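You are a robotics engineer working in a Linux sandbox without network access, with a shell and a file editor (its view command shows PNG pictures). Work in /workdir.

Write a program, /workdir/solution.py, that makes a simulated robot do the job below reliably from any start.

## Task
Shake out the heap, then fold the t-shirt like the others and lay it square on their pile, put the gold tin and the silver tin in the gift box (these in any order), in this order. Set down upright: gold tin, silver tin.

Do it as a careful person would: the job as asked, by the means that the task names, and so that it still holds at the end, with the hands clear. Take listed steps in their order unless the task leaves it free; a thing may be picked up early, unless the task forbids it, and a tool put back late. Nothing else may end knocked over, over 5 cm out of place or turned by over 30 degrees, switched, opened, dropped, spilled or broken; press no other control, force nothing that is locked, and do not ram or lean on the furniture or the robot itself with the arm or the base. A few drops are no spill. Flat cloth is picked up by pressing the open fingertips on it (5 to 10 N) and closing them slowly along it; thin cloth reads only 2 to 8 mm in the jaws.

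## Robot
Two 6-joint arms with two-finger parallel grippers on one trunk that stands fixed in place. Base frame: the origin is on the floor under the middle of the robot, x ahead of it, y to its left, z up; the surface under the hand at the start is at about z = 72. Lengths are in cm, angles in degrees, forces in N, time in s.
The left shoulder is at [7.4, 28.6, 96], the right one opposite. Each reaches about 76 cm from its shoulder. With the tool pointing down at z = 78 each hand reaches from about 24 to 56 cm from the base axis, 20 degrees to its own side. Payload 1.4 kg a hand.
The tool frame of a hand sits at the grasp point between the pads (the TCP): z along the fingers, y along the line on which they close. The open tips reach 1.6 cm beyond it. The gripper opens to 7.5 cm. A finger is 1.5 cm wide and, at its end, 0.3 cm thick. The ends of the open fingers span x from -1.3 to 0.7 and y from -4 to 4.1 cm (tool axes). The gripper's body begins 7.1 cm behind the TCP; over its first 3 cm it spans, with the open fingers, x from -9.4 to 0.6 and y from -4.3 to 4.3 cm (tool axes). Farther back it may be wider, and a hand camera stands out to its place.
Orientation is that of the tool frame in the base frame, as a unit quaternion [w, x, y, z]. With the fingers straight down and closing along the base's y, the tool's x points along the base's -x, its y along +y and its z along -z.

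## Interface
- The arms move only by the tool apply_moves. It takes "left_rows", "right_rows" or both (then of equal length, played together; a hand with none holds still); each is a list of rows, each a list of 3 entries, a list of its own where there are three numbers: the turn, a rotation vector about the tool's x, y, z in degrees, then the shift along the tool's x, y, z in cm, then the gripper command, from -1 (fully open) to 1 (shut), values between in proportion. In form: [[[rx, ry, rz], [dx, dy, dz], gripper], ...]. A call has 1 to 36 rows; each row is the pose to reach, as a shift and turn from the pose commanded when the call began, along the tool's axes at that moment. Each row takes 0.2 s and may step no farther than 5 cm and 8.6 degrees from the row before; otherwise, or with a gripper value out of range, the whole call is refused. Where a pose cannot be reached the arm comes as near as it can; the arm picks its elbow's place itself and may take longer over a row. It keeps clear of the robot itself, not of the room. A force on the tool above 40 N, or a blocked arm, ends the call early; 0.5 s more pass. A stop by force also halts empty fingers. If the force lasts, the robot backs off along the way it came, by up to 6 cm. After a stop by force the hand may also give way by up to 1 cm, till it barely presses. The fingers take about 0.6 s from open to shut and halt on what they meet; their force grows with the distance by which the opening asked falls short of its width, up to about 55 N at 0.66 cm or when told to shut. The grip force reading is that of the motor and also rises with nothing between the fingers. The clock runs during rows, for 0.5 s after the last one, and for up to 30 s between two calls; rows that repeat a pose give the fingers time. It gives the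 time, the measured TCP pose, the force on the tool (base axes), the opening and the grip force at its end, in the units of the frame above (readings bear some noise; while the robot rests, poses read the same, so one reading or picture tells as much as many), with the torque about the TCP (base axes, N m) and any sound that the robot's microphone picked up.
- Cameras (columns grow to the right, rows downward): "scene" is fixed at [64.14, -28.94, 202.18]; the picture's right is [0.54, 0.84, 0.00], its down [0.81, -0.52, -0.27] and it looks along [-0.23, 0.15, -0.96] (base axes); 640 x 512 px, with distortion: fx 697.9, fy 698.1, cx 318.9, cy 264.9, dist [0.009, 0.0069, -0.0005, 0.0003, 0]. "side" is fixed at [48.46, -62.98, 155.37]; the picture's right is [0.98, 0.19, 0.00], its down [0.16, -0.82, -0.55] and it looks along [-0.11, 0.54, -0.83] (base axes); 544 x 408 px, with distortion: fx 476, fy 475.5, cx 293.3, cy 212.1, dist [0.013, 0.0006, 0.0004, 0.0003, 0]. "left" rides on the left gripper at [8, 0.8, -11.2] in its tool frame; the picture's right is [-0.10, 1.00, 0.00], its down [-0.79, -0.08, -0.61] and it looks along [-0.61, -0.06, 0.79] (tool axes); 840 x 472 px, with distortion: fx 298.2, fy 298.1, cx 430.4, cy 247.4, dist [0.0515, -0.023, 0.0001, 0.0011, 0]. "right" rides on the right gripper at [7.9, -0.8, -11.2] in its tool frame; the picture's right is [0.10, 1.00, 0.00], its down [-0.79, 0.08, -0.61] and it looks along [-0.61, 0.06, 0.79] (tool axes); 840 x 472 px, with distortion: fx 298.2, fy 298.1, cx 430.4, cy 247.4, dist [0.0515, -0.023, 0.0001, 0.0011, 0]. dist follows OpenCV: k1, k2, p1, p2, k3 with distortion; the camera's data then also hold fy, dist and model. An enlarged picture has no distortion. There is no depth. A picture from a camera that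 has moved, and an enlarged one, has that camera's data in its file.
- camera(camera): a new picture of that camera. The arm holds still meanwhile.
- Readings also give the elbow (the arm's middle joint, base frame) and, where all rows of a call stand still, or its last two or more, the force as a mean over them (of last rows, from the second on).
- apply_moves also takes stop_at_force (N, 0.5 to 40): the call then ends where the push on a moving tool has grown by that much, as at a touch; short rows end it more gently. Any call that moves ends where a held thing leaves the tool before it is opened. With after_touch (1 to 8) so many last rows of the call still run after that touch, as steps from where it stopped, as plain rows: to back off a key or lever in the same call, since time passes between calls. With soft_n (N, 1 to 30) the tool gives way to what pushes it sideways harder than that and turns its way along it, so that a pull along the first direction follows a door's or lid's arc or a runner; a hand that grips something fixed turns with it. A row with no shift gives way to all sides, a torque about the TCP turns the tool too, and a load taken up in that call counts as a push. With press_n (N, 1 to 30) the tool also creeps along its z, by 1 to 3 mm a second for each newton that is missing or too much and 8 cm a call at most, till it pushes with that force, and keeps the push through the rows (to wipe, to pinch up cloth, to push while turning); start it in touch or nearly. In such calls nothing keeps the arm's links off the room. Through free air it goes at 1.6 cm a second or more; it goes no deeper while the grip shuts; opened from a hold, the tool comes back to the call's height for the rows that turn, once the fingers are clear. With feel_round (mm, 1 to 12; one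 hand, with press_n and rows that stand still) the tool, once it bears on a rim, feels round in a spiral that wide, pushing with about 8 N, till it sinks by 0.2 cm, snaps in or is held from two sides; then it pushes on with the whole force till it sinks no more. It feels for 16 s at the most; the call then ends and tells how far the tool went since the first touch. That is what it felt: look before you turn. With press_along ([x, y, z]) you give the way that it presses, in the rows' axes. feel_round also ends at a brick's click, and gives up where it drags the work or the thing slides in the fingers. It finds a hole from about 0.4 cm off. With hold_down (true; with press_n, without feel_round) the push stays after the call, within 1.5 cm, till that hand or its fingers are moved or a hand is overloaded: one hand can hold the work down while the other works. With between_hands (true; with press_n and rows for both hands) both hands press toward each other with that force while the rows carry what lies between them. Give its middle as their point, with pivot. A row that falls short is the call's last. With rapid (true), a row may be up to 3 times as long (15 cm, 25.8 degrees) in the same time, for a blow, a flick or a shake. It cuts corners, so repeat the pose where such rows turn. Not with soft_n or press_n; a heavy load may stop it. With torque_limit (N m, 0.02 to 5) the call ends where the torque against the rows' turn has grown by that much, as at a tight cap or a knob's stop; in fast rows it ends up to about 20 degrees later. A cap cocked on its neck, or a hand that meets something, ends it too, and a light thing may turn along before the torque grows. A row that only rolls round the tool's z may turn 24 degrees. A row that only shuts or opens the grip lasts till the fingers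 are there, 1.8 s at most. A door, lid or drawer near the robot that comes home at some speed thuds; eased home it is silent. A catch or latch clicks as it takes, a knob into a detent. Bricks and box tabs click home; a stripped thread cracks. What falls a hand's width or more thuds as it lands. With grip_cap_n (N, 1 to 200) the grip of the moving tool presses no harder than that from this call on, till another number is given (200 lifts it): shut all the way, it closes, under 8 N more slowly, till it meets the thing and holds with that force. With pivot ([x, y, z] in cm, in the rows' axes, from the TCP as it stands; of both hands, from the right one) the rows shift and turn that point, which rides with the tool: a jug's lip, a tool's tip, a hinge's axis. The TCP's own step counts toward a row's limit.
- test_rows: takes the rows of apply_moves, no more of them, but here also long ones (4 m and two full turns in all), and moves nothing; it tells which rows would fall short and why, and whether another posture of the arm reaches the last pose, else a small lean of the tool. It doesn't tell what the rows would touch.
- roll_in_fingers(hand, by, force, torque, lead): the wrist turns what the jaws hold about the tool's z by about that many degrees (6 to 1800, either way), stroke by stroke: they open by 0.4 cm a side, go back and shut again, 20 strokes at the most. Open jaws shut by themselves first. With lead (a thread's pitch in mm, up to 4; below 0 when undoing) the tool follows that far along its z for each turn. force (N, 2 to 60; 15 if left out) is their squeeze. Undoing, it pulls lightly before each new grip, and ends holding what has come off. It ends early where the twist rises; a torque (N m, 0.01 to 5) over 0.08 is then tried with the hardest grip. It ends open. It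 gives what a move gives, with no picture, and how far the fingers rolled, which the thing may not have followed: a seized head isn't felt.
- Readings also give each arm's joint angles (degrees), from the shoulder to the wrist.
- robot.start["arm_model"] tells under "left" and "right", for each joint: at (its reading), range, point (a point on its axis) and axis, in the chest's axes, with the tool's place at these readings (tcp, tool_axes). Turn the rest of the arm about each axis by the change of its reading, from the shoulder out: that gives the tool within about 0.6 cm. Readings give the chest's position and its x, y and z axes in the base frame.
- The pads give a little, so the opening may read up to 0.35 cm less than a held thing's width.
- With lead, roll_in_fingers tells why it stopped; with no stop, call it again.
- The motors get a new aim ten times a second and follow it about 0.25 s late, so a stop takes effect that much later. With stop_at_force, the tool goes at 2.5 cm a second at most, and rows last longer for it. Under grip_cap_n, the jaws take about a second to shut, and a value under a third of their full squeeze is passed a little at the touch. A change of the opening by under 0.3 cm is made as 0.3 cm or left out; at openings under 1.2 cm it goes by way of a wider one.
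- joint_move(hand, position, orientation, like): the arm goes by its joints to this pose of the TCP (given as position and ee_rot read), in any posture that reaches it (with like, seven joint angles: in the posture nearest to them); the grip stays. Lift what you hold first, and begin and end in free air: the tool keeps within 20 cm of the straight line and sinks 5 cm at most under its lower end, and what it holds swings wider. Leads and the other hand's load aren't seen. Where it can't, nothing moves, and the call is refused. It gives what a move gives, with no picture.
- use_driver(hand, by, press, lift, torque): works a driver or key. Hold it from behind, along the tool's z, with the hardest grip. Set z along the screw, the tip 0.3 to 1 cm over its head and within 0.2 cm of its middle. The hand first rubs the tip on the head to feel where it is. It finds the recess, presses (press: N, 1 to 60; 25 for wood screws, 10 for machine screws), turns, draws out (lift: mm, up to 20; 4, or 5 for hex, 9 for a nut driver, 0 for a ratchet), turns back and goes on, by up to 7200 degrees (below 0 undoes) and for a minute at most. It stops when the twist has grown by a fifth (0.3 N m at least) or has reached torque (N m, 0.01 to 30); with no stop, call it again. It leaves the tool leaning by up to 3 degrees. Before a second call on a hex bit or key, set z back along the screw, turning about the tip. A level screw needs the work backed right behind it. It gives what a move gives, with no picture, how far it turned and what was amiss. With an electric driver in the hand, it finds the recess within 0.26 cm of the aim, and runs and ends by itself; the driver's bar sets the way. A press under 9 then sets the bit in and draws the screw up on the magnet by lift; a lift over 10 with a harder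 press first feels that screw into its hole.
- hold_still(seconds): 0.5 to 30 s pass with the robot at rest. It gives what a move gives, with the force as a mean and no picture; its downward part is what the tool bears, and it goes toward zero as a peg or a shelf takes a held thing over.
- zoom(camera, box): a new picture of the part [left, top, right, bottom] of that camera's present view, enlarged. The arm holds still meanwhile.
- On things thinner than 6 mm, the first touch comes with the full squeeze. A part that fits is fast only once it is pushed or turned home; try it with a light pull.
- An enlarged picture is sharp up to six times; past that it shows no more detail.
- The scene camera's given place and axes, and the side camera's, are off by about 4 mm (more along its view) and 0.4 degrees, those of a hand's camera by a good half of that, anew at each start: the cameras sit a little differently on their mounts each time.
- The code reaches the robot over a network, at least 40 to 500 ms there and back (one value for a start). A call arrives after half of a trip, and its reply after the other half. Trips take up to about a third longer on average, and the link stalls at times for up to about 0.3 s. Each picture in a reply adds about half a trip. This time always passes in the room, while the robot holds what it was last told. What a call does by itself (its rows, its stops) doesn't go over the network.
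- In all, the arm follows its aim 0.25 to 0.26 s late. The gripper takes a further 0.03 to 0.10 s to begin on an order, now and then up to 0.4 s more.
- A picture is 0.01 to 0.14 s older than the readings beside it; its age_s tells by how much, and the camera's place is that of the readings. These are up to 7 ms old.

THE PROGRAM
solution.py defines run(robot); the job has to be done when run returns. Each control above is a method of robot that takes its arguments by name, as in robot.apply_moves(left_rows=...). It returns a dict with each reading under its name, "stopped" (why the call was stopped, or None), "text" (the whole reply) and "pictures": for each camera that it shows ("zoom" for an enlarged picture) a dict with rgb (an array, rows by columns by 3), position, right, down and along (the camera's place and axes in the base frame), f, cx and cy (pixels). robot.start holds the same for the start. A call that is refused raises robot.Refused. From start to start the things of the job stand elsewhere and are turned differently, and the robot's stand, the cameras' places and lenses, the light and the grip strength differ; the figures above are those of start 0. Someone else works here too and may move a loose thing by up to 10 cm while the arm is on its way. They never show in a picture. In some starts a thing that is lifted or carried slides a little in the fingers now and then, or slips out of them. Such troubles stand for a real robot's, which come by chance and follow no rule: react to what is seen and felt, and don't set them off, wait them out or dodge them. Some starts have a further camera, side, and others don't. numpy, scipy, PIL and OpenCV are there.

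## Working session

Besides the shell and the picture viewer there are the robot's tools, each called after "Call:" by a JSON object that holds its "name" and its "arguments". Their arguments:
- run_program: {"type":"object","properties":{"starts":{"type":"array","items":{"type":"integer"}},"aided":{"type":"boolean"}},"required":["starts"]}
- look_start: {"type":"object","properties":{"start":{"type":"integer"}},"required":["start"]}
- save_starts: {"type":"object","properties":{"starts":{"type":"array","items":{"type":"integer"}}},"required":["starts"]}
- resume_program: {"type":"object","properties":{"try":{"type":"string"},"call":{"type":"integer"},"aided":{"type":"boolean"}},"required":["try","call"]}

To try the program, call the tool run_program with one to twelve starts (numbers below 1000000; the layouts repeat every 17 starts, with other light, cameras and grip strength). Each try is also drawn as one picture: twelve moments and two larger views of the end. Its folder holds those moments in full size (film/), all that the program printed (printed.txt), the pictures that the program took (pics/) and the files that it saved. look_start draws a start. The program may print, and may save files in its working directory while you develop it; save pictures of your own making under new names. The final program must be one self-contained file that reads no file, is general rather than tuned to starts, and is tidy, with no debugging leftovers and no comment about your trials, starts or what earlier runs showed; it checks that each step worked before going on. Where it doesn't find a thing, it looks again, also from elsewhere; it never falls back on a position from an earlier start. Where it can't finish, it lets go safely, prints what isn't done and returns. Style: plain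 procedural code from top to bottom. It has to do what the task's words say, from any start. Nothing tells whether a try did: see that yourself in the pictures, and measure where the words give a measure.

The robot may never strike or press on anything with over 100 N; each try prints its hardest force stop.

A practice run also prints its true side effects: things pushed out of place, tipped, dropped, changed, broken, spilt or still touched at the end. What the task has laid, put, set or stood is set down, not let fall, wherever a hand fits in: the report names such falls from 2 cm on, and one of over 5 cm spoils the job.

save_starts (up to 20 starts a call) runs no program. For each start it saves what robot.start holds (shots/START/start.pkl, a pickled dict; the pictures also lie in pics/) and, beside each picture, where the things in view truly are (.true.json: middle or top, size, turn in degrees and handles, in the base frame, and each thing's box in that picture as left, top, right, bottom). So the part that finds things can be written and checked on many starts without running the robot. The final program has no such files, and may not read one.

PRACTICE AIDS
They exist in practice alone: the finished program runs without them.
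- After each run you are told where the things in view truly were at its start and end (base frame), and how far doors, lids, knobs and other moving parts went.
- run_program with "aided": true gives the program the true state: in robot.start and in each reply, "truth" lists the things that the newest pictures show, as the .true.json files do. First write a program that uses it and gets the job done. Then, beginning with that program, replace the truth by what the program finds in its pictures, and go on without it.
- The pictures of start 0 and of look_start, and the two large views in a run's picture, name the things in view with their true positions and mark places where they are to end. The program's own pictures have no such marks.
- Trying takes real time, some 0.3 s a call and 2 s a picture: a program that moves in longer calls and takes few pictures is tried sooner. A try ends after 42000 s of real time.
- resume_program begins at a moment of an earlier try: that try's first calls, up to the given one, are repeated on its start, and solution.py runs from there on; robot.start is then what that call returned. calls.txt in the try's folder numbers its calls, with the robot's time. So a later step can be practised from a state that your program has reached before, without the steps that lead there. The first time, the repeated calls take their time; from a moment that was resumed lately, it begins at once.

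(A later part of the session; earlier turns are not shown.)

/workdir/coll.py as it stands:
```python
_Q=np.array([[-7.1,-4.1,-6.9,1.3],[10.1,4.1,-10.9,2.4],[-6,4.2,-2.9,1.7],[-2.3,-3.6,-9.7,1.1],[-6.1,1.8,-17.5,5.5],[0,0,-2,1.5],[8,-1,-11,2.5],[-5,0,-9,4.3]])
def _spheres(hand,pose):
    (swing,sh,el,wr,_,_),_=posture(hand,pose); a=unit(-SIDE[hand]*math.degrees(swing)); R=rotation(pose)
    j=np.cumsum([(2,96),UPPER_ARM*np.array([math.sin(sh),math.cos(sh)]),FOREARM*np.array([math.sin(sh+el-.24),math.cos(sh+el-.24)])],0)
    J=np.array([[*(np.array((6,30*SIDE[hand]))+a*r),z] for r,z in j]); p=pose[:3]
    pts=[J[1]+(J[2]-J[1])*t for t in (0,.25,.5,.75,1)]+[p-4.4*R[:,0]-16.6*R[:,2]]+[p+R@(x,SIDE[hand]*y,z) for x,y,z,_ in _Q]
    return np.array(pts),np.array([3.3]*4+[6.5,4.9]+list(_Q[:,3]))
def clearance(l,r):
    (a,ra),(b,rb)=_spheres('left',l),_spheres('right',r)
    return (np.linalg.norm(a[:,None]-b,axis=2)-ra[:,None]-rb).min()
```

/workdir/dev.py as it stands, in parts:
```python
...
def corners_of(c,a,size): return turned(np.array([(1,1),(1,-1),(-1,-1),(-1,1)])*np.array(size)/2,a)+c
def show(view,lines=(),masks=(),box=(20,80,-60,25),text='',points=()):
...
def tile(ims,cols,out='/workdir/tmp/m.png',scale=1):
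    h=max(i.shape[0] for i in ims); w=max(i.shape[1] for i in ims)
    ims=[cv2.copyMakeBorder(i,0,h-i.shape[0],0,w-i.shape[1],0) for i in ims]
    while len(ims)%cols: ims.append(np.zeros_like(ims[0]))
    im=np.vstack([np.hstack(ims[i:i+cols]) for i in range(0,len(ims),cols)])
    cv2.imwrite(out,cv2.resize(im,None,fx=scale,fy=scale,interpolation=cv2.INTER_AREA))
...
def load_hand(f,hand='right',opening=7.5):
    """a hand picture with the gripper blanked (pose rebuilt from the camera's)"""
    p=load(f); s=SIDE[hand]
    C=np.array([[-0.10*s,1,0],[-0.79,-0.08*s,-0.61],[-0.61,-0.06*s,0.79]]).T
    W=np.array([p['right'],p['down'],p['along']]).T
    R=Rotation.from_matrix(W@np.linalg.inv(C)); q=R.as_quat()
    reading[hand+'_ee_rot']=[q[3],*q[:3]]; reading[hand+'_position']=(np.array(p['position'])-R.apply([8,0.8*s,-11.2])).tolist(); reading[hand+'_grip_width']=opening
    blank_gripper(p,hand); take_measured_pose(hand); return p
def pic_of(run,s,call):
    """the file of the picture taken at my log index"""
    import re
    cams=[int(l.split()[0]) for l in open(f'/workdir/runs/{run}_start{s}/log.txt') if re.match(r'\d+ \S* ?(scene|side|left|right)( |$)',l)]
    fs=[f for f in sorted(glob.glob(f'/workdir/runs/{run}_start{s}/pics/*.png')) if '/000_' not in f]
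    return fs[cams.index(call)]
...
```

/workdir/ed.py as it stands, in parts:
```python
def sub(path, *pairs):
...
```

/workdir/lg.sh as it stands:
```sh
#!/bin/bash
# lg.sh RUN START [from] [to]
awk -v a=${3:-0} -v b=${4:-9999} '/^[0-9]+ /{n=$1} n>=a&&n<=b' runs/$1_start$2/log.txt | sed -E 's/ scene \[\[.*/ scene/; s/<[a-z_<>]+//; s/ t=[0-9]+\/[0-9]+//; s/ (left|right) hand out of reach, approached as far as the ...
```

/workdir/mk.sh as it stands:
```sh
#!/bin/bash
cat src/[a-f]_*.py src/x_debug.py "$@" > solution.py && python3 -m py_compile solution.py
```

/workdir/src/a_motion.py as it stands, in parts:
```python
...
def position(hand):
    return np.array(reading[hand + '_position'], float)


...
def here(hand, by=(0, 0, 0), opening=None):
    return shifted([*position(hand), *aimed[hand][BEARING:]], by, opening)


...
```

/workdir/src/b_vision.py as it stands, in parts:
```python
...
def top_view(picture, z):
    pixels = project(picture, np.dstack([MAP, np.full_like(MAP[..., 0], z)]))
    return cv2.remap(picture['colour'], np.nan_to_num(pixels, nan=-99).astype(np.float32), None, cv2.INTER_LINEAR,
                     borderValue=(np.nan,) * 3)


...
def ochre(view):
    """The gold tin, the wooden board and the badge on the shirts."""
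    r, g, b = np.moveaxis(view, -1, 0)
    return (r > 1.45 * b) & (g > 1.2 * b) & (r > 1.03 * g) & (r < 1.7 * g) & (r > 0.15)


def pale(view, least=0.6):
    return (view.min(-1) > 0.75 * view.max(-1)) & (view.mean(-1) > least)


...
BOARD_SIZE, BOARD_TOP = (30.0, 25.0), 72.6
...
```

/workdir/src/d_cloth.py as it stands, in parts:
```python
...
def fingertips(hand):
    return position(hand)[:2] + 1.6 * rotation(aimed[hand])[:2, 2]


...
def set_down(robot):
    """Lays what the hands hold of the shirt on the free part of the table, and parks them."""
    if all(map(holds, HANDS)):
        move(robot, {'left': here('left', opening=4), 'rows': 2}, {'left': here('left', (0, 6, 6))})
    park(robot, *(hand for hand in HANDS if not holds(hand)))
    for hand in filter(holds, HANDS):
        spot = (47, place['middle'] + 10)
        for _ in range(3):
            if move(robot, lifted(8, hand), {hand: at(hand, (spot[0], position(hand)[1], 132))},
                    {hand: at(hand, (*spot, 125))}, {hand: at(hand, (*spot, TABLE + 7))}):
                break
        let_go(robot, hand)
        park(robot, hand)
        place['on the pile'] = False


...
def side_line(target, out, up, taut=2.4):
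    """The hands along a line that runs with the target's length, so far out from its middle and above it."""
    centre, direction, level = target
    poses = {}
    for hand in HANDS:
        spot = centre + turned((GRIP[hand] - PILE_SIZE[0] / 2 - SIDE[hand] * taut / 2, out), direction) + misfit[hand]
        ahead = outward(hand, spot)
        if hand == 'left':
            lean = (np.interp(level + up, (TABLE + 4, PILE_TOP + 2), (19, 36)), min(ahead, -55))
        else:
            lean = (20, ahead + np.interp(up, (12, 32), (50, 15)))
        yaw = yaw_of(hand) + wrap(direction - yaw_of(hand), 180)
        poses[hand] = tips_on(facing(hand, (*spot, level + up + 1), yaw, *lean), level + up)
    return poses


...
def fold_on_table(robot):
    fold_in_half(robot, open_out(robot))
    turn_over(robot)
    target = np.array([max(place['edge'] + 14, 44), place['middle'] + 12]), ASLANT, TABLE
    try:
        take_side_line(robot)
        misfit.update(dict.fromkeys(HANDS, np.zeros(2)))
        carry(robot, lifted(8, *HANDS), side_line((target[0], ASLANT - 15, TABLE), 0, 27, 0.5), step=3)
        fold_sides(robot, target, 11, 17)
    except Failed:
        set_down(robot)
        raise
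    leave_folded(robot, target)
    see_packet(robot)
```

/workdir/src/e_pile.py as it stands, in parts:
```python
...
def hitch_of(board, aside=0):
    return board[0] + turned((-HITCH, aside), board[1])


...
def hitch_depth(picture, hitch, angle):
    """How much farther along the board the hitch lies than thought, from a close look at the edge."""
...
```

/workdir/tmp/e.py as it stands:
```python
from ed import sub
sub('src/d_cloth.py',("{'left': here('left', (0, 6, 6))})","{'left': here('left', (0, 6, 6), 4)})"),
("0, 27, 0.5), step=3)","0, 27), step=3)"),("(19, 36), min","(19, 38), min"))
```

```bash
cd /workdir && cat src/c_things.py src/f_main.py src/x_debug.py src/t1.py
```

```text
# ------------------------------------------------------------------ survey

def look_at(robot, hand, spot, height=29):
    """A picture from a hand that stands back from the spot, so that its fingers don't hide it."""
    bearing = outward(hand, spot)
    out = np.clip(distance(spot, (6, 30 * SIDE[hand])) - 0.6 * height, 26, 50)
    pose = at(hand, (*(np.array([6, 30 * SIDE[hand]]) + out * unit(bearing)), TABLE + height), bearing, 20, 0, 7.5)
    move(robot, {hand: here(hand, (0, 0, max(0, 88 - position(hand)[2])))}, {hand: pose})
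    return snap(robot, hand)


def locate_tray(robot, near=None):
    """The tray's middle and the direction from its tins to its box."""
    for camera in ('scene', 'left', 'right'):
        picture = snap(robot, camera) if camera == 'scene' else look_at(robot, camera, (45, 0) if near is None else near)
        box = find_box(picture)
        guess = box[0] if box else near
        tray = None if guess is None else find_tray(picture, guess, range(-90, 90, 5))
        if camera in HANDS:
            park(robot, camera)
        if tray:
            return tray
    raise Failed('the tray was not found')


def locate_pile(robot):
    for bearing in (-45, -15, -80, -115):
        picture = look_at(robot, 'right', (6, -30) + 52 * unit(bearing))
        rough = find_pile(picture)
        pile = rough and find_pile(look_at(robot, 'right', rough[0]), rough[0])
        if pile:
            return pile[:2]
    raise Failed('the pile was not found')


def survey(robot):
    """Finds the tray, the table's edge, the pile and what else stands in the way."""
    place['cameras'] = list(robot.start['pictures'])
    park(robot, *HANDS)
    tray = place['tray'] = locate_tray(robot)
    place['tray home'] = rim_of((tray[0], max(tray[1], -9)))
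    place['slant'], place['edge'] = find_edge(top_view(snap(robot, 'scene'), TABLE), tray)
    table = MAP @ unit(place['slant']) > place['edge'] + 2
    view = overview(robot, TABLE + 1.5, table & (MAP_X < 85) & (MAP_Y > 0) & (MAP_Y < 45))
    view = np.where(np.isnan(view), top_view(look_at(robot, 'left', (55, 28), 40), TABLE + 1.5), view)
    view = np.where(np.isnan(view), top_view(look_at(robot, 'left', (36, 26), 36), TABLE + 1.5), view)
    striking = (view.mean(-1) < 0.42) | (view.min(-1) < 0.6 * view.max(-1))
    things = morph(striking & ~cloth_colour(view), cv2.MORPH_OPEN, 0.75)
    things &= table & (depth_in(MAP, *tray[:2], TRAY_SIZE) < -3) & (MAP_Y > tray[0][1])
    place['things'] = MAP[::3, ::3][things[::3, ::3]]
    dump('survey', view, [things])
    park(robot, 'left')


# -------------------------------------------------------------------- tray

RIM = (0.2 - TRAY_SIZE[0] / 2, 0)


def rim_of(tray):
    """The place on the near rim where the tray is held, and the tray's direction."""
    return np.array([*(tray[0] + turned(RIM, tray[1])), tray[1]])


def tray_passes(start, end, room):
    """Whether the tray clears the other things while its rim goes straight from start to end."""
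    return not any((depth_in(place['things'], rim[:2] - turned(RIM, rim[2]), rim[2], TRAY_SIZE) > -room).any()
                   for rim in np.linspace(start, end, 9)[1:])


def tray_route(start, end):
    """The rim's way round the other things, with one bend as far to the left as may be."""
    low, high = sorted((start[1], end[1]))
    for room in (1.5, 0.5):
        for y in np.arange(high, low - 0.1, -1.5):
            bend = np.array([max(start[0], end[0]), y, 0])
            if tray_passes(start, bend, room) and tray_passes(bend, end, room):
                return [bend, end]
    return None


def tray_parking():
    """A free place for the tray's rim, as far from the middle of the table as the left arm reaches."""
    spots = [np.array([x, y, 0]) for x in np.arange(40, 63, 1.5) for y in np.arange(8, 38, 1.5)
             if distance((x, y), (6, 30)) < 56]
    for spot in sorted(spots, key=lambda spot: -spot[1] - 0.25 * spot[0]):
        if tray_passes(spot, spot, 2.5) and tray_route(rim_of(place['tray']), spot):
            return spot
    raise Failed('there is no free place for the tray')


def slide_tray(robot, goal, leeway):
    """Takes the tray by its near rim and slides it till the rim is at the goal."""
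    def pose(rim, lift=0, opening=None):
        tilt = np.interp(rim[0], (20, 28), (-16, -0.1))
        return tips_on(at('left', (*rim[:2], TABLE + 3), max(rim[2], -9), tilt, -90, opening), TRAY_FLOOR + lift)

    for _ in range(7):
        rim = start = rim_of(place['tray'])
        if distance(place['tray'][0], goal[:2] - turned(RIM, goal[2])) < leeway and abs(rim[2] - goal[2]) < 9:
            return
        for _ in range(3):
            move(robot, {'left': pose(rim, 14, 7.5)}, {'left': pose(rim, 7, 7.5)})
            seen = find_tray(snap(robot, 'left'), place['tray'][0], np.arange(-40, 41, 5) + rim[2])
            place['tray'] = seen or place['tray']
            rim, before = rim_of(place['tray']), rim
            if distance(rim, before) < 3:
                break
        end = goal + (rim - start) * (1, 1, 0) * (distance(rim, start) < 3)
        pressed = pressing('left', pose(rim, 0, 3), 3)
        move(robot, {'left': pose(rim, 6.5, 3), 'rows': 3}, {'left': pose(rim, 2.5, 3)})
        move(robot, {'left': pose(rim, 0, 3)}, {'left': pressed}, {'left': shifted(pressed, opening=0), 'rows': 4},
             {'left': pose(rim, 0.5, 0)}, step=1.2)
        if 0.1 < gap('left') < 0.8:
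            legs = [{'left': pose(bend + end - goal, 0.6)} for bend in tray_route(rim + goal - end, goal) or [goal]]
            if move(robot, *legs, step=2, turn=4):
                move(robot, {**legs[-1], 'rows': 2})
        held = np.array([*position('left')[:2], yaw_of('left') + 90])
        let_go(robot, 'left')
        park(robot, 'left')
        place['tray'] = locate_tray(robot, held[:2] - turned(RIM, held[2]))
        log('tray', place['tray'], goal)
    raise Failed('the tray did not get to its place')


def clear_table(robot):
    """Slides the tray aside, which leaves room for the shirt between the arms."""
    slide_tray(robot, tray_parking(), 4.5)
    things = place['things'][place['things'][:, 0] < 68]
    place['middle'] = np.clip(things[:, 1].min(initial=place['tray'][0][1] - TRAY_SIZE[1] / 2) - 28, -17, -10)
    place['free'] = ((MAP_X > max(place['edge'] + 1, 23)) & (MAP_Y < place['middle'] + 28)
                     & (depth_in(MAP, *place['tray'][:2], TRAY_SIZE) < -1))


# -------------------------------------------------------------------- tins

def locate_tin(robot, kind):
    centre = place['tray'][0]
    for camera in ('scene', 'left', 'right'):
        picture = snap(robot, camera) if camera == 'scene' else look_at(robot, camera, centre)
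        tin, box = find_tin(picture, kind, centre, 22), find_box(picture)
        if camera in HANDS:
            park(robot, camera)
        if tin is not None and box:
            return tin, box, find_tin(picture, 'silver' if kind == 'gold' else 'gold', centre, 22)
    raise Failed('the %s tin was not found' % kind)


def in_box(tin, box):
    return tin is not None and depth_in(tin, *box[:2], BOX_SIZE) > 1


def grip_bearings(hand, tin, box, other):
    """Bearings, first those at which the open fingers pass farthest from the box and the other tin."""
    def room(bearing):
        fingers = np.array([tin + side * 3.8 * unit(bearing + 90) for side in (1, -1)])
        from_tin = 9 if other is None else distance(fingers, other).min() - TIN_RADIUS
        return min(2.5, from_tin, -depth_in(fingers, *box[:2], BOX_SIZE).max())

    straight = outward(hand, tin)
    return sorted(straight + np.arange(-100, 101, 10), key=lambda bearing: abs(bearing - straight) / 80 - room(bearing))


def put_tin_in_box(robot, kind):
    grip = TRAY_FLOOR + TIN_HEIGHT - 1
    for _ in range(5):
        tin, box, other = locate_tin(robot, kind)
        if in_box(tin, box):
            return
        hand = min(HANDS, key=lambda hand: distance(box[0], (6, 30 * SIDE[hand])))
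        if max(distance(spot, (6, 30 * SIDE[hand])) for spot in (tin, box[0])) > 64:
            raise Failed('the tin or the box is out of reach')
        bearing = outward(hand, box[0])
        spread = 7 / (1.6 + abs(unit(bearing - box[1])).max())
        offset = spread * unit(bearing)
        if in_box(other, box):
            offset = max((offset, -offset), key=lambda offset: distance(box[0] + offset, other))
        tilt = max(0, *(at(hand, (*spot, grip + 7))[TILT] for spot in (tin, box[0] + offset)))

        def pose(spot, z, yaw, opening=np.nan):
            return np.array([*spot, z, yaw, tilt, 0, opening])

        bearings = [b for b in grip_bearings(hand, tin, box, other) if joint_margin(hand, pose(tin, grip + 5, b)) > 6]
        taking = next((b for b in bearings if reaches(robot, hand, pose(tin - (0.5, 0), grip - 0.5, b))), bearing)
        move(robot, {hand: pose(tin, grip + 12, taking, 7.5)}, {hand: pose(tin, grip + 5, taking)})
        seen = find_tin(snap(robot, hand), kind, tin, 3.5)
        if seen is not None:
            move(robot, {hand: pose(seen, grip + 4, taking, 6.8)}, {hand: pose(seen, grip, taking)}, step=2)
        if seen is not None and np.linalg.norm(position(hand) - (*seen, grip)) < 1.3:
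            move(robot, {hand: here(hand, opening=0), 'rows': 5}, grip_cap_n=25)
            taken_at = position(hand)[2]
            if abs(gap(hand) - 2 * TIN_RADIUS) < 0.7 and move(
                    robot, {hand: here(hand, (0, 0, 7))}, {hand: pose(box[0] + offset, taken_at + 7, bearing)}, step=2.5):
                box = find_box(snap(robot, hand), box[0]) or box
                move(robot, {hand: pose(box[0] + offset, taken_at + 6.5, bearing)})
                down = pose(box[0] + offset, taken_at + BOX_FLOOR - TRAY_FLOOR, bearing)
                move(robot, {hand: down}, {hand: pressing(hand, down, 2)}, step=1.5)
            move(robot, {hand: here(hand, opening=max(5.4, gap(hand)))}, grip_cap_n=200)
            move(robot, {hand: here(hand, (0, 0, 8))}, step=2.5)
        park(robot, hand)
    raise Failed('the %s tin did not get into the box' % kind)


# ------------------------------------------------------------------- the job

def fold_shirt(robot):
    if abs(place['slant']) > 15:
        raise Failed('the table does not lie in front of both arms')
    place['pile'] = locate_pile(robot)
    park(robot, 'right')
    clear_table(robot)
    take_heap(robot)
    for tries_left in range(7, -1, -1):
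        try:
            fold_on_table(robot)
            fetch_board(robot)
            lay_on_pile(robot)
            return
        except Failed as trouble:
            log('TROUBLE', str(trouble))
            if not tries_left:
                raise
        if distance(place['pile'][0], place.get('pile home', place['pile'])[0]) > 5:
            set_down(robot)
            if place.get('on the pile'):
                take_off_pile(robot)
            put_board_back(robot)


def put_tray_back(robot):
    if 'middle' in place:
        slide_tray(robot, place['tray home'], 2.5)


def attempt(robot, what, step, *arguments):
    try:
        step(robot, *arguments)
        return True
    except (Failed, robot.Refused) as trouble:
        print('Not done: %s; %s.' % (what, trouble))
        log('TROUBLE', what, str(trouble))
        set_down(robot)
        return False


def run(robot):
    reading.update(robot.start)
    for hand in HANDS:
        take_measured_pose(hand)
    if not attempt(robot, 'anything of the job', survey):
        return
    attempt(robot, 'folding the shirt onto the pile', fold_shirt)
    attempt(robot, "putting the pile's board back", put_board_back)
    attempt(robot, 'putting the tray back', put_tray_back)
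    for kind in ('gold', 'silver'):
        attempt(robot, 'putting the %s tin in the gift box' % kind, put_tin_in_box, kind)


import os, time
START = int(os.getcwd().split('start')[-1].split('_')[0]) if 'start' in os.getcwd() else 0
_LOG = open('log.txt', 'w')
NCALL = [0]
LIMIT = [7000]
TRUTH = {}
def log(*a):
    def f(v):
        if isinstance(v, (np.ndarray, float, np.floating)): return np.round(np.asarray(v, float), 2 if np.ndim(v) == 0 else 1).tolist()
        if isinstance(v, (tuple, list)): return [f(x) for x in v]
        if isinstance(v, dict): return {k: f(x) for k, x in v.items()}
        return v
    print(*[f(v) for v in a], file=_LOG, flush=True)
def note_truth(r):
    for t in r.get('truth', []) if isinstance(r.get('truth'), list) else []:
        if 'centre' in t: TRUTH[t['name'] + (' %d' % round((t['centre'][2] - 73.6) / 2.1) if t['name'].startswith('folded') else '')] = t
def shirt_truth():
    return TRUTH.get('teal promo t-shirt', {})
def which(p):
    if 'own_corners' not in shirt_truth(): return None
    c = np.array(shirt_truth()['own_corners']); d = np.linalg.norm(c[:, :len(p)] - p, axis=1)
    return 'HHSS'[d.argmin()] + '%d:%.0f' % (d.argmin(), d.min())
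class Spy:
    def __init__(s, robot):
        s.robot = robot; s.start = robot.start; s.Refused = robot.Refused; s.t0 = time.time(); note_truth(robot.start)
    def __getattr__(s, name):
        def call(**k):
            import sys
            f = sys._getframe(1); names = []
            while f and f.f_code.co_name not in ('run', '_run'):
                if f.f_code.co_name not in ('play', 'move', 'go', 'snap', 'overview', '<listcomp>', '<dictcomp>'): names.append(f.f_code.co_name)
                f = f.f_back
            if time.time() - s.t0 > LIMIT[0]: raise TimeoutError('time')
            r = getattr(s.robot, name)(**k); NCALL[0] += 1; note_truth(r)
            tag = '%d %s' % (NCALL[0], '<'.join(names[:2]))
            if name == 'apply_moves':
                parts = []
                for h in HANDS:
                    if h + '_rows' in k:
                        w, x, y, z = r[h + '_ee_rot']
                        e = np.degrees((Rotation.from_quat([x, y, z, w]).inv() * Rotation.from_matrix(rotation(aimed[h]))).magnitude())
                        parts.append('%s %s e%s %.0f° F%s w%.2f' % (h[0], ','.join('%.1f' % v for v in aimed[h][:3]) + ',' + ','.join('%.0f' % v for v in aimed[h][3:6]), ','.join('%.1f' % v for v in np.array(r[h + '_position']) - aimed[h][:3]), e, ','.join('%.0f' % v for v in r[h + '_ft_force']), r[h + '_grip_width']))
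                log(tag, 't=%.0f/%.0f' % (r['time'], time.time() - s.t0), ' | '.join(parts))
                extra = [l for l in r['text'].split('\n') if not l.startswith(('time', 'left_', 'right_', 'chest', 'truth')) and 'joints allow' not in l and 'stops so far' not in l]
                if extra or r['stopped']: log('    TEXT', (r['stopped'] or '')[:110], ' | '.join(extra)[:300])
            else:
                t = shirt_truth()
                log(tag, k.get('camera', name), *([np.array(t['own_corners']).round().astype(int).tolist(), 'neck', t.get('neck'), 'open', t.get('lies_open')] if t and k.get('camera') == 'scene' and 'own_corners' in t else []))
            return r
        return call
def dump(name, view, masks=(), points=(), box=(10, 95, -75, 45), lines=()):
    im = np.clip(np.nan_to_num(view) * 215, 0, 255).astype(np.uint8)[:, :, ::-1].copy()
    px = lambda p: (int((p[1] + 110) * PIXELS), int((p[0] + 40) * PIXELS))
    a, b = px((box[0], box[2])), px((box[1], box[3]))
    if box == (10, 95, -75, 45):
        import pickle
        with open('d_%03d_%s.pkl' % (NCALL[0], name), 'wb') as f:
            pickle.dump({'view': np.float16(view[a[1]:b[1], a[0]:b[0]]), 'truth': shirt_truth(), 'place': {k: v for k, v in place.items() if k != 'free'}, 'aimed': aimed, 'reading': {k: v for k, v in reading.items() if k not in ('pictures', 'truth', 'text')}}, f)
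    for m, c in zip(masks, ((0, 255, 255), (255, 0, 255), (0, 128, 255))):
        cv2.drawContours(im, cv2.findContours(m.astype(np.uint8), cv2.RETR_LIST, cv2.CHAIN_APPROX_NONE)[0], -1, c, 1)
    for p in points: cv2.circle(im, px(p), 4, (0, 0, 255), -1)
    for P in lines: cv2.polylines(im, [np.array([px(p) for p in P])], True, (0, 0, 255), 1)
    t = shirt_truth()
    if 'own_corners' in t:
        for i, p in enumerate(t['own_corners']): cv2.circle(im, px(p), 3, (255, 128, 0) if i < 2 else (255, 255, 255), -1)
        if t.get('neck'): cv2.circle(im, px(t['neck']), 3, (0, 255, 0), -1)
    cv2.imwrite('v_%03d_%s.png' % (NCALL[0], name), im[max(a[1], 0):b[1], max(a[0], 0):b[0]][::-1, ::-1])


def resume(robot, run, call):
    import pickle, glob
    robot = Spy(robot); reading.update(robot.start)
    f = max(x for x in glob.glob('/workdir/runs/%s_start%d/d_*.pkl' % (run, START)) if int(x.split('d_')[-1][:3]) <= call)
    d = pickle.load(open(f, 'rb')); place.update(d['place']); aimed.update(d['aimed'])
    reading.update(robot.hold_still(seconds=0.5))
    return robot


def zoom(robot, name, centre, z, cams=('scene', 'side'), reach=20):
    for cam in [c for c in cams if c in place['cameras']]:
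        p = CAMS.get(cam) or CAMS.setdefault(cam, snap(robot, cam))
        u, v = project(p, np.array([*centre, z])); h = p['f'] * reach / (np.array([*centre, z]) - p['position']).dot(p['along'])
        H, W = p['rgb'].shape[:2]
        if not (10 < u < W - 10 and 10 < v < H - 10): continue
        r = robot.zoom(camera=cam, box=[max(0, int(u - h)), max(0, int(v - h)), min(W, int(u + h)), min(H, int(v + h))])['pictures']['zoom']
        cv2.imwrite('z_%03d_%s_%s.png' % (NCALL[0], name, cam), r['rgb'][:, :, ::-1])
CAMS = {}



_run = run
def run(robot):
    try: _run(Spy(robot))
    except TimeoutError: print('TIME')
def run(robot):
    robot = Spy(robot); reading.update(robot.start)
    for hand in HANDS: take_measured_pose(hand)
    survey(robot)
    place['pile'] = locate_pile(robot); park(robot, 'right')
    clear_table(robot); take_heap(robot); set_down(robot)
    see_shirt(robot)
    attempt(robot, 'fetch', fetch_board); snap(robot, 'scene')
    log('TRUE', [(t['centre'][:2], t['yaw']) for k, t in TRUTH.items() if 'folded' in k or 'board' in k])
    attempt(robot, 'back', put_board_back)
```

```bash
cd /workdir && cat ed.py dev.py | head -120; PYTHONPATH=. python3 - <<'E'
from ed import sub
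sub('src/d_cloth.py',("{'left': here('left', (0, 6, 6))}","{'left': here('left', (0, 6, 6), 4)}"),("0, 27, 0.5), step=3)","0, 27), step=3)"),("(19, 36)","(19, 38)"))
E
./mk.sh; python3 dry.py | grep -E 'CLEAR|REACH|Error'
```

```text
def sub(path, *pairs):
    s=open(path).read()
    for a,b in pairs:
        if isinstance(a,tuple):
            i=s.index(a[0]); j=s.index(a[1],i) if a[1] else len(s); s=s[:i]+b+s[j:]
        else:
            assert s.count(a)==1,(path,a,s.count(a)); s=s.replace(a,b)
    open(path,'w').write(s)
import os,json,glob,sys,pickle
import numpy as np, cv2
from PIL import Image
for _f in sorted(glob.glob('/workdir/src/[a-e]_*.py')): exec(open(_f).read())
def log(*a): LOGS.append(a)
LOGS=[]
def dump(*a,**k): pass
def load(f):
    p=json.load(open(f[:-4]+'.json')); p['rgb']=np.array(Image.open(f).convert('RGB')); p['colour']=balanced(p['rgb']); return p
def truth(n,cam='*'):
    t=sum([(lambda j: j if isinstance(j,list) else j['things'])(json.load(open(f))) for f in glob.glob(f'/workdir/shots/{n}/pics/000_{cam}.true.json')],[])
    return {x['name']:x for x in t if 'centre' in x}
SHOTS=sorted(int(d) for d in os.listdir('/workdir/shots'))
def fine(p,z,box,k=12):
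    X_,Y_=np.meshgrid(np.arange(box[1],box[0],-1/k),np.arange(box[3],box[2],-1/k),indexing='ij')
    px=project(p,np.dstack([X_,Y_,np.full_like(X_,z)]))
    im=cv2.remap(p['rgb'],np.nan_to_num(px,nan=-99).astype(np.float32),None,cv2.INTER_CUBIC)[:,:,::-1].copy()
    for x in range(int(np.ceil(box[0]/5))*5,box[1],5):
        r=int((box[1]-x)*k); im[min(r,len(im)-1),::4]=(0,0,255); cv2.putText(im,str(x),(0,r),0,0.4,(0,0,255))
    for y in range(int(np.ceil(box[2]/5))*5,box[3],5):
        c=min(int((box[3]-y)*k),im.shape[1]-1); im[::4,c]=(0,0,255); cv2.putText(im,str(y),(c,10),0,0.4,(0,0,255))
    return im
def corners_of(c,a,size): return turned(np.array([(1,1),(1,-1),(-1,-1),(-1,1)])*np.array(size)/2,a)+c
def show(view,lines=(),masks=(),box=(20,80,-60,25),text='',points=()):
    im=np.clip(np.nan_to_num(view)*215,0,255).astype(np.uint8)[:,:,::-1].copy()
    px=lambda p:(int((p[1]+110)*PIXELS),int((p[0]+40)*PIXELS))
    for m,c in zip(masks,((0,255,255),(255,0,255),(0,128,255))):
        cv2.drawContours(im,cv2.findContours(m.astype(np.uint8),cv2.RETR_LIST,cv2.CHAIN_APPROX_NONE)[0],-1,c,1)
    for P in lines: cv2.polylines(im,[np.array([px(p) for p in P])],True,(0,0,255),1)
    for p in points:
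        if p is not None: cv2.circle(im,px(p),3,(0,0,255),-1)
    a,b=px((box[0],box[2])),px((box[1],box[3]))
    im=im[a[1]:b[1],a[0]:b[0]][::-1,::-1].copy()
    cv2.putText(im,text,(2,12),0,0.42,(255,0,0),1); return im
def tile(ims,cols,out='/workdir/tmp/m.png',scale=1):
    h=max(i.shape[0] for i in ims); w=max(i.shape[1] for i in ims)
    ims=[cv2.copyMakeBorder(i,0,h-i.shape[0],0,w-i.shape[1],0) for i in ims]
    while len(ims)%cols: ims.append(np.zeros_like(ims[0]))
    im=np.vstack([np.hstack(ims[i:i+cols]) for i in range(0,len(ims),cols)])
    cv2.imwrite(out,cv2.resize(im,None,fx=scale,fy=scale,interpolation=cv2.INTER_AREA))
exec(open('/workdir/coll.py').read())
def load_hand(f,hand='right',opening=7.5):
    """a hand picture with the gripper blanked (pose rebuilt from the camera's)"""
    p=load(f); s=SIDE[hand]
    C=np.array([[-0.10*s,1,0],[-0.79,-0.08*s,-0.61],[-0.61,-0.06*s,0.79]]).T
    W=np.array([p['right'],p['down'],p['along']]).T
    R=Rotation.from_matrix(W@np.linalg.inv(C)); q=R.as_quat()
    reading[hand+'_ee_rot']=[q[3],*q[:3]]; reading[hand+'_position']=(np.array(p['position'])-R.apply([8,0.8*s,-11.2])).tolist(); reading[hand+'_grip_width']=opening
    blank_gripper(p,hand); take_measured_pose(hand); return p
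def pic_of(run,s,call):
    """the file of the picture taken at my log index"""
    import re
    cams=[int(l.split()[0]) for l in open(f'/workdir/runs/{run}_start{s}/log.txt') if re.match(r'\d+ \S* ?(scene|side|left|right)( |$)',l)]
    fs=[f for f in sorted(glob.glob(f'/workdir/runs/{run}_start{s}/pics/*.png')) if '/000_' not in f]
    return fs[cams.index(call)]
def state_of(run,s,call):
    f=max(x for x in glob.glob(f'/workdir/runs/{run}_start{s}/d_*.pkl') if int(x.split('d_')[-1][:3])<=call)
    d=pickle.load(open(f,'rb')); v=np.full((*MAP_X.shape,3),np.nan,np.float32); v[200:540,140:620]=d['view']
    place.update(d['place']); aimed.update(d['aimed']); reading.update(d['reading'])
    place['free']=MAP_X>max(place['edge']+1,23)
    zone=(MAP_X>place['edge']-1)&(depth_in(MAP,*place['pile'][:2],BOARD_SIZE)<-1)
    return v,patches((cloth_colour(v)|badge(v))&zone,60)[0],d['truth']
START=0
```

```bash
cd /workdir && W=170 ./lg.sh 049 4 60 90
```

```text
60 drag_board right
61 drag_board r 28.3,-57.6,73.7,-51,18,-66 e0.1,0.2,0.2 1° F-1,1,2 w0.00
stroke -1.89 [0.9, 13.0] [[40.3, -53.6], -43.93]
62 drag_board right
63 drag_board r 29.7,-45.7,74.9,-33,19,-101 e-0.2,0.7,-0.7 0° F-0,1,-1 w0.00
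64 drag_board r 29.5,-44.9,87.2,-33,19,-101 e0.1,0.0,-0.3 1° F1,0,-1 w0.00
65 slide_board r 26.8,-44.8,88.0,-36,0,0 e0.0,-0.1,0.6 1° F-1,0,-1 w7.51
66 slide_board right
board [[40.6, -56.0], -39.99] [[40.5, -56.5], -41.99] 6.08
67 drag_board r 27.0,-47.6,84.6,-40,18,88 e0.1,-0.0,-0.1 1° F0,-1,-1 w0.00
68 drag_board r 27.7,-48.3,76.4,-40,18,88 e0.3,-0.2,0.2 0° F0,1,0 w0.00
69 drag_board right
70 drag_board r 28.2,-48.9,73.9,-40,16,88 e-0.2,0.1,-0.1 1° F-0,-0,-0 w0.00
stroke -2.41 [2.4, 12.8] [[40.4, -46.7], -57.9]
71 drag_board right
72 drag_board r 31.4,-36.7,74.8,-37,19,69 e-0.5,0.2,-0.4 1° F0,1,-0 w0.00
73 drag_board r 30.9,-36.5,87.4,-37,19,69 e0.0,0.2,-0.3 1° F-0,0,-1 w0.00
74 slide_board r 28.6,-36.9,88.0,-17,-5,0 e0.0,-0.1,0.5 1° F-2,0,-0 w7.45
75 slide_board right
board [[40.5, -49.3], -54.15] [[40.0, -56.2], -39.65] 5.71
76 slide_board r 26.2,-45.1,88.0,-37,0,0 e-0.1,0.2,0.1 1° F1,0,-0 w7.45
77 slide_board right
board [[40.0, -56.2], -39.65] [[40.5, -56.5], -42.15] 5.31
78 drag_board r 27.0,-47.6,84.6,-40,18,88 e0.2,-0.3,-0.2 1° F0,-1,-0 w0.00
79 drag_board r 27.8,-48.2,76.4,-40,18,88 e0.2,-0.0,0.3 1° F1,-0,1 w0.00
80 drag_board right
81 drag_board r 28.2,-48.9,73.9,-40,16,88 e-0.1,0.1,0.0 0° F-1,1,1 w0.00
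stroke -2.4 [2.2, 12.8] [[40.3, -46.6], -57.94]
82 drag_board right
83 drag_board r 31.2,-36.6,74.9,-38,19,70 e-0.1,-0.2,-0.4 1° F-0,0,-0 w0.00
84 drag_board r 31.1,-36.8,87.5,-38,19,70 e-0.3,0.4,-0.2 1° F0,1,-0 w0.00
85 slide_board r 28.5,-36.8,88.0,-17,-5,0 e0.0,-0.1,0.3 1° F-1,-0,0 w7.51
86 slide_board right
board [[40.4, -49.2], -54.22] [[40.2, -56.2], -41.22] 5.69
87 slide_board r 26.6,-44.8,88.0,-36,0,0 e-0.2,0.2,-0.0 1° F1,0,-0 w7.51
88 slide_board right
board [[40.2, -56.2], -41.22] [[40.5, -56.5], -42.22] 5.48
89 drag_board r 27.0,-47.6,84.6,-40,18,88 e0.5,-0.2,0.0 1° F0,-1,-1 w0.00
90 drag_board r 27.7,-48.3,76.4,-40,18,88 e0.2,0.0,0.2 1° F1,0,0 w0.00
```

```bash
cd /workdir && cat > tmp/hd.py <<'E'
from dev import *
ims=[]
board=(np.array([40.5,-56.5]),-42.0)
for call in (69,71,58,60):
    try: f=pic_of('049',4,call)
    except ValueError: continue
    p=load_hand(f,'right',0)
    v=top_view(p,BOARD_TOP)
    h=hitch_of(board,-2.4)
    print(call,hitch_depth(p,h,board[1]),position('right'),fingertips('right'))
    ims.append(cv2.resize(show(v,[corners_of(*board,BOARD_SIZE)],[ochre(v),pale(v,0.2)],box=(20,40,-59,-39),points=[h,fingertips('right')]),None,fx=5,fy=5,interpolation=cv2.INTER_NEAREST))
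    ims.append(cv2.resize(p['rgb'][:,:,::-1],None,fx=.85,fy=.85))
tile(ims,4,scale=0.6)
E
PYTHONPATH=. python3 tmp/hd.py
```

```text
Traceback (most recent call last):
  File "/workdir/tmp/hd.py", line 1, in <module>
    from dev import *
  File "/workdir/dev.py", line 2, in <module>
    import numpy as np, cv2
ModuleNotFoundError: No module named 'cv2'
```

View /workdir/tmp/m.png

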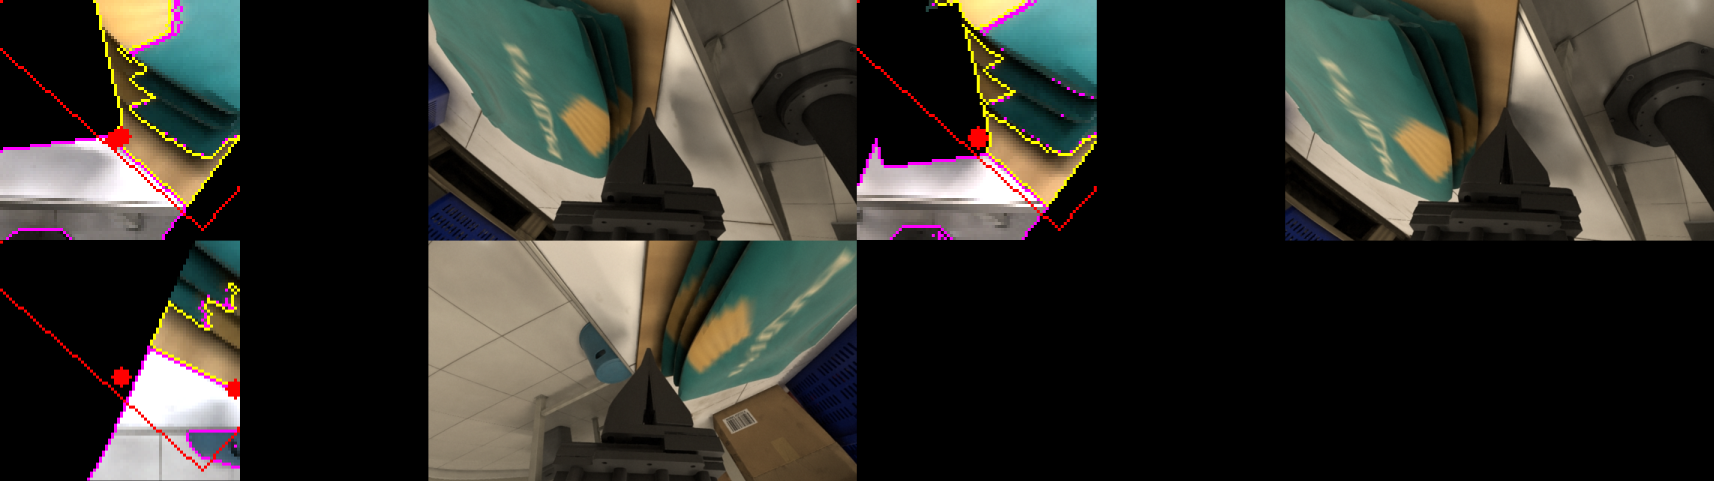

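```bash
cd /workdir && for s in 4 5 10 11; do echo == $s; grep -B1 '^stroke' runs/049_start$s/log.txt | grep drag_board | cut -d' ' -f1,5-8 | head -24 | paste - - ; done; W=200 ./lg.sh 049 4 179 186
```

```text
== 4
43 32.9,-78.3,72.7,-38,28,-40 e0.5,-1.3,1.5 4° F-1,2,6	52 29.9,-68.3,73.1,-58,27,-40 e0.4,-0.6,0.8 2° F-2,2,4
61 28.3,-57.6,73.7,-51,18,-66 e0.1,0.2,0.2 1° F-1,1,2	70 28.2,-48.9,73.9,-40,16,88 e-0.2,0.1,-0.1 1° F-0,-0,-0
81 28.2,-48.9,73.9,-40,16,88 e-0.1,0.1,0.0 0° F-1,1,1	92 28.2,-48.9,73.9,-40,16,88 e-0.2,-0.0,0.1 1° F0,0,0
103 28.2,-48.9,73.9,-40,16,88 e-0.2,0.1,-0.1 1° F0,0,1	114 28.2,-48.9,73.9,-40,16,88 e-0.3,0.3,0.0 0° F-0,-0,0
125 28.2,-48.9,73.9,-40,16,88 e0.0,0.1,0.1 1° F1,0,0	136 28.2,-48.9,73.9,-40,16,88 e-0.0,-0.1,-0.1 1° F0,0,0
147 28.2,-48.9,73.9,-40,16,88 e-0.1,0.1,-0.1 0° F-0,0,0	158 28.2,-48.9,73.9,-40,16,88 e-0.1,-0.1,-0.1 0° F-0,1,1
169 28.2,-48.9,73.9,-40,16,88 e-0.2,-0.1,-0.1 1° F-1,-0,1	182 26.0,-51.5,73.8,-47,20,-85 e-0.2,0.2,-0.1 1° F-1,1,1
193 25.9,-52.2,73.8,-48,20,-83 e-0.2,0.1,0.1 1° F0,-1,0	204 26.2,-52.5,73.8,-48,20,-83 e-0.1,0.0,0.1 1° F0,0,1
215 26.3,-52.4,73.8,-48,20,-83 e0.1,0.4,-0.1 1° F-1,0,0	226 26.3,-52.4,73.8,-48,20,-83 e-0.1,0.2,-0.1 1° F-0,0,1
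237 27.2,-52.8,73.7,-47,20,-83 e0.0,0.0,-0.0 1° F0,0,-0	246 29.5,-59.2,73.5,-51,20,-71 e0.0,0.1,0.3 1° F-2,-0,2
255 30.7,-66.3,73.2,-56,23,-58 e0.4,-0.6,0.7 2° F-1,1,4	264 36.0,-64.5,73.2,-49,23,-48 e0.3,-0.4,0.8 2° F-2,1,2
== 5
39 37.3,-70.3,72.9,-25,28,-40 e0.5,-1.2,2.0 4° F-2,-1,8	48 32.7,-62.1,73.2,-44,28,-40 e0.7,-1.3,1.8 4° F-4,1,8
57 30.3,-54.0,73.7,-45,21,-55 e0.7,-1.0,1.0 3° F-3,2,10	66 31.1,-42.5,73.9,-26,16,91 e0.9,-0.3,1.0 3° F-2,4,16
75 29.7,-32.0,74.2,-25,17,77 e0.6,0.1,0.6 2° F-2,4,14	84 32.5,-20.5,74.1,-21,19,60 e0.3,0.2,0.6 1° F-1,4,13
94 37.4,-14.4,73.5,1,33,40 e0.9,1.1,1.7 3° F-4,1,13	103 47.3,-16.9,73.2,-15,33,40 e0.9,1.0,1.8 3° F-4,1,12
112 37.4,-29.7,73.8,-17,22,44 e0.8,0.3,0.9 2° F-3,3,15	126 30.1,-19.3,74.1,-38,24,68 e0.1,0.1,0.5 1° F-2,2,7
135 31.7,-32.6,74.0,-25,22,67 e0.7,0.2,0.8 1° F-4,5,18	144 31.2,-44.9,73.8,-31,19,-95 e0.8,-0.7,0.9 2° F-2,-0,11
153 29.5,-55.0,73.7,-47,21,-68 e0.7,-1.0,1.1 2° F-4,-1,13	162 30.3,-65.3,73.2,-56,25,-48 e0.8,-1.4,1.8 3° F-4,1,11
171 31.0,-71.7,72.9,-55,27,-40 e0.8,-1.6,2.3 3° F-4,-0,11	180 30.8,-77.7,72.5,-45,33,-40 e1.3,-1.7,2.7 4° F-3,1,11
189 36.3,-61.9,73.2,-44,24,-40 e0.7,-1.1,1.6 2° F-3,-0,7	198 31.9,-77.8,72.6,-36,33,-40 e0.9,-1.3,2.6 3° F-3,1,8
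207 39.7,-60.9,73.2,-33,24,-40 e1.0,-0.9,1.6 2° F-1,-1,7	
== 10
38 36.6,-74.1,72.8,-35,27,-40 e0.6,-1.3,2.3 4° F-2,1,8	47 33.3,-67.7,73.0,-51,27,-40 e0.4,-1.3,2.0 4° F-2,1,10
56 31.4,-56.5,73.6,-46,19,-59 e0.4,-1.0,1.2 3° F-3,-1,9	65 31.3,-45.1,73.9,-31,16,90 e0.8,-0.3,0.7 2° F-0,1,6
74 29.8,-35.4,74.1,-25,17,74 e0.6,-0.2,0.3 2° F-2,4,13	83 38.3,-17.8,73.4,-2,34,40 e1.1,0.5,1.3 4° F-6,3,16
92 36.6,-32.2,73.9,-24,21,48 e0.7,0.1,0.6 2° F-1,4,12	101 35.5,-30.6,74.0,-30,19,53 e0.6,-0.0,0.5 2° F-0,2,6
110 34.5,-29.2,74.1,-36,18,58 e0.5,0.1,0.3 1° F0,3,7	123 30.6,-22.7,74.1,-49,24,72 e-0.2,0.1,0.0 1° F-0,1,2
132 31.6,-37.0,73.9,-27,23,64 e0.7,0.1,0.6 3° F-3,4,14	141 31.1,-50.2,73.7,-39,20,-91 e0.4,-0.5,1.1 3° F-4,2,13
150 31.4,-61.1,73.4,-51,20,-68 e0.6,-1.2,1.4 3° F-3,1,11	159 36.1,-61.1,73.4,-46,18,-62 e0.4,-0.8,1.4 3° F-3,1,8
168 30.6,-73.5,72.9,-61,26,-45 e0.6,-1.4,2.2 4° F-2,1,8	177 31.4,-77.6,72.4,-60,31,-40 e0.8,-1.8,2.8 5° F-2,2,7
186 45.7,-58.4,73.2,-36,15,-70 e1.0,-0.7,1.5 3° F-0,-1,5	195 31.4,-63.5,73.2,-53,26,-49 e0.6,-1.0,1.8 2° F-3,3,10
204 38.5,-63.6,73.2,-46,22,-42 e0.7,-0.8,1.7 3° F-2,1,8	213 30.9,-71.9,72.8,-43,32,-40 e0.5,-1.7,2.3 4° F-4,2,9
== 11
39 40.6,-72.5,72.6,-33,28,-40 e0.8,-1.0,1.4 4° F-2,1,5	48 39.0,-73.0,72.7,-47,26,-40 e0.7,-1.1,1.4 3° F-1,-1,8
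57 35.1,-62.6,73.3,-48,21,-53 e0.5,-0.7,0.7 3° F0,0,2	66 36.0,-52.3,73.6,-36,16,99 e0.2,-0.2,0.4 2° F-1,3,4
75 36.2,-41.1,73.8,-20,17,67 e0.1,0.1,0.3 1° F-1,1,4	84 36.6,-29.6,73.9,-16,21,48 e0.2,-0.0,0.3 1° F-2,1,4
97 34.4,-27.8,73.9,-26,26,57 e0.5,0.0,0.2 1° F-0,3,5	106 35.1,-39.5,73.7,-18,22,64 e0.4,-0.1,0.3 2° F-3,2,7
115 33.6,-51.6,73.6,-38,20,-80 e0.2,-0.2,0.2 1° F0,0,0	124 35.0,-61.8,73.3,-48,23,-59 e0.6,-0.9,0.7 3° F-0,-0,2
133 42.1,-58.0,73.2,-38,21,-55 e0.4,-0.4,0.8 2° F-3,2,4	
179 drag_board r 24.3,-50.3,84.6,-48,23,-84 e0.4,-0.3,-0.2 1° F-0,-1,0 w0.00
180 drag_board r 25.1,-51.0,76.4,-48,23,-84 e0.0,-0.2,0.3 1° F0,-0,1 w0.00
181 drag_board right
182 drag_board r 26.0,-51.5,73.8,-47,20,-85 e-0.2,0.2,-0.1 1° F-1,1,1 w0.00
stroke -6.39 [0.2, -13.0] [[41.4, -64.5], -23.19]
183 drag_board right
184 drag_board r 26.8,-65.2,74.6,-59,28,-54 e-1.8,15.5,-0.8 31° F-1,2,3 w0.00
    TEXT stopped in row 6 (right hand): the force on the tool passed its limit at 42 N (the readings are from after the stopped in row 6 (right hand): the force on the tool passed its limit at 42 N (t
185 drag_board r 25.1,-49.7,86.8,25,16,-142 e-0.2,-0.5,-0.8 5° F-0,0,-0 w0.00
186 slide_board r 26.5,-53.1,88.0,-48,0,0 e0.4,-0.1,0.3 1° F-1,1,-0 w7.51
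```

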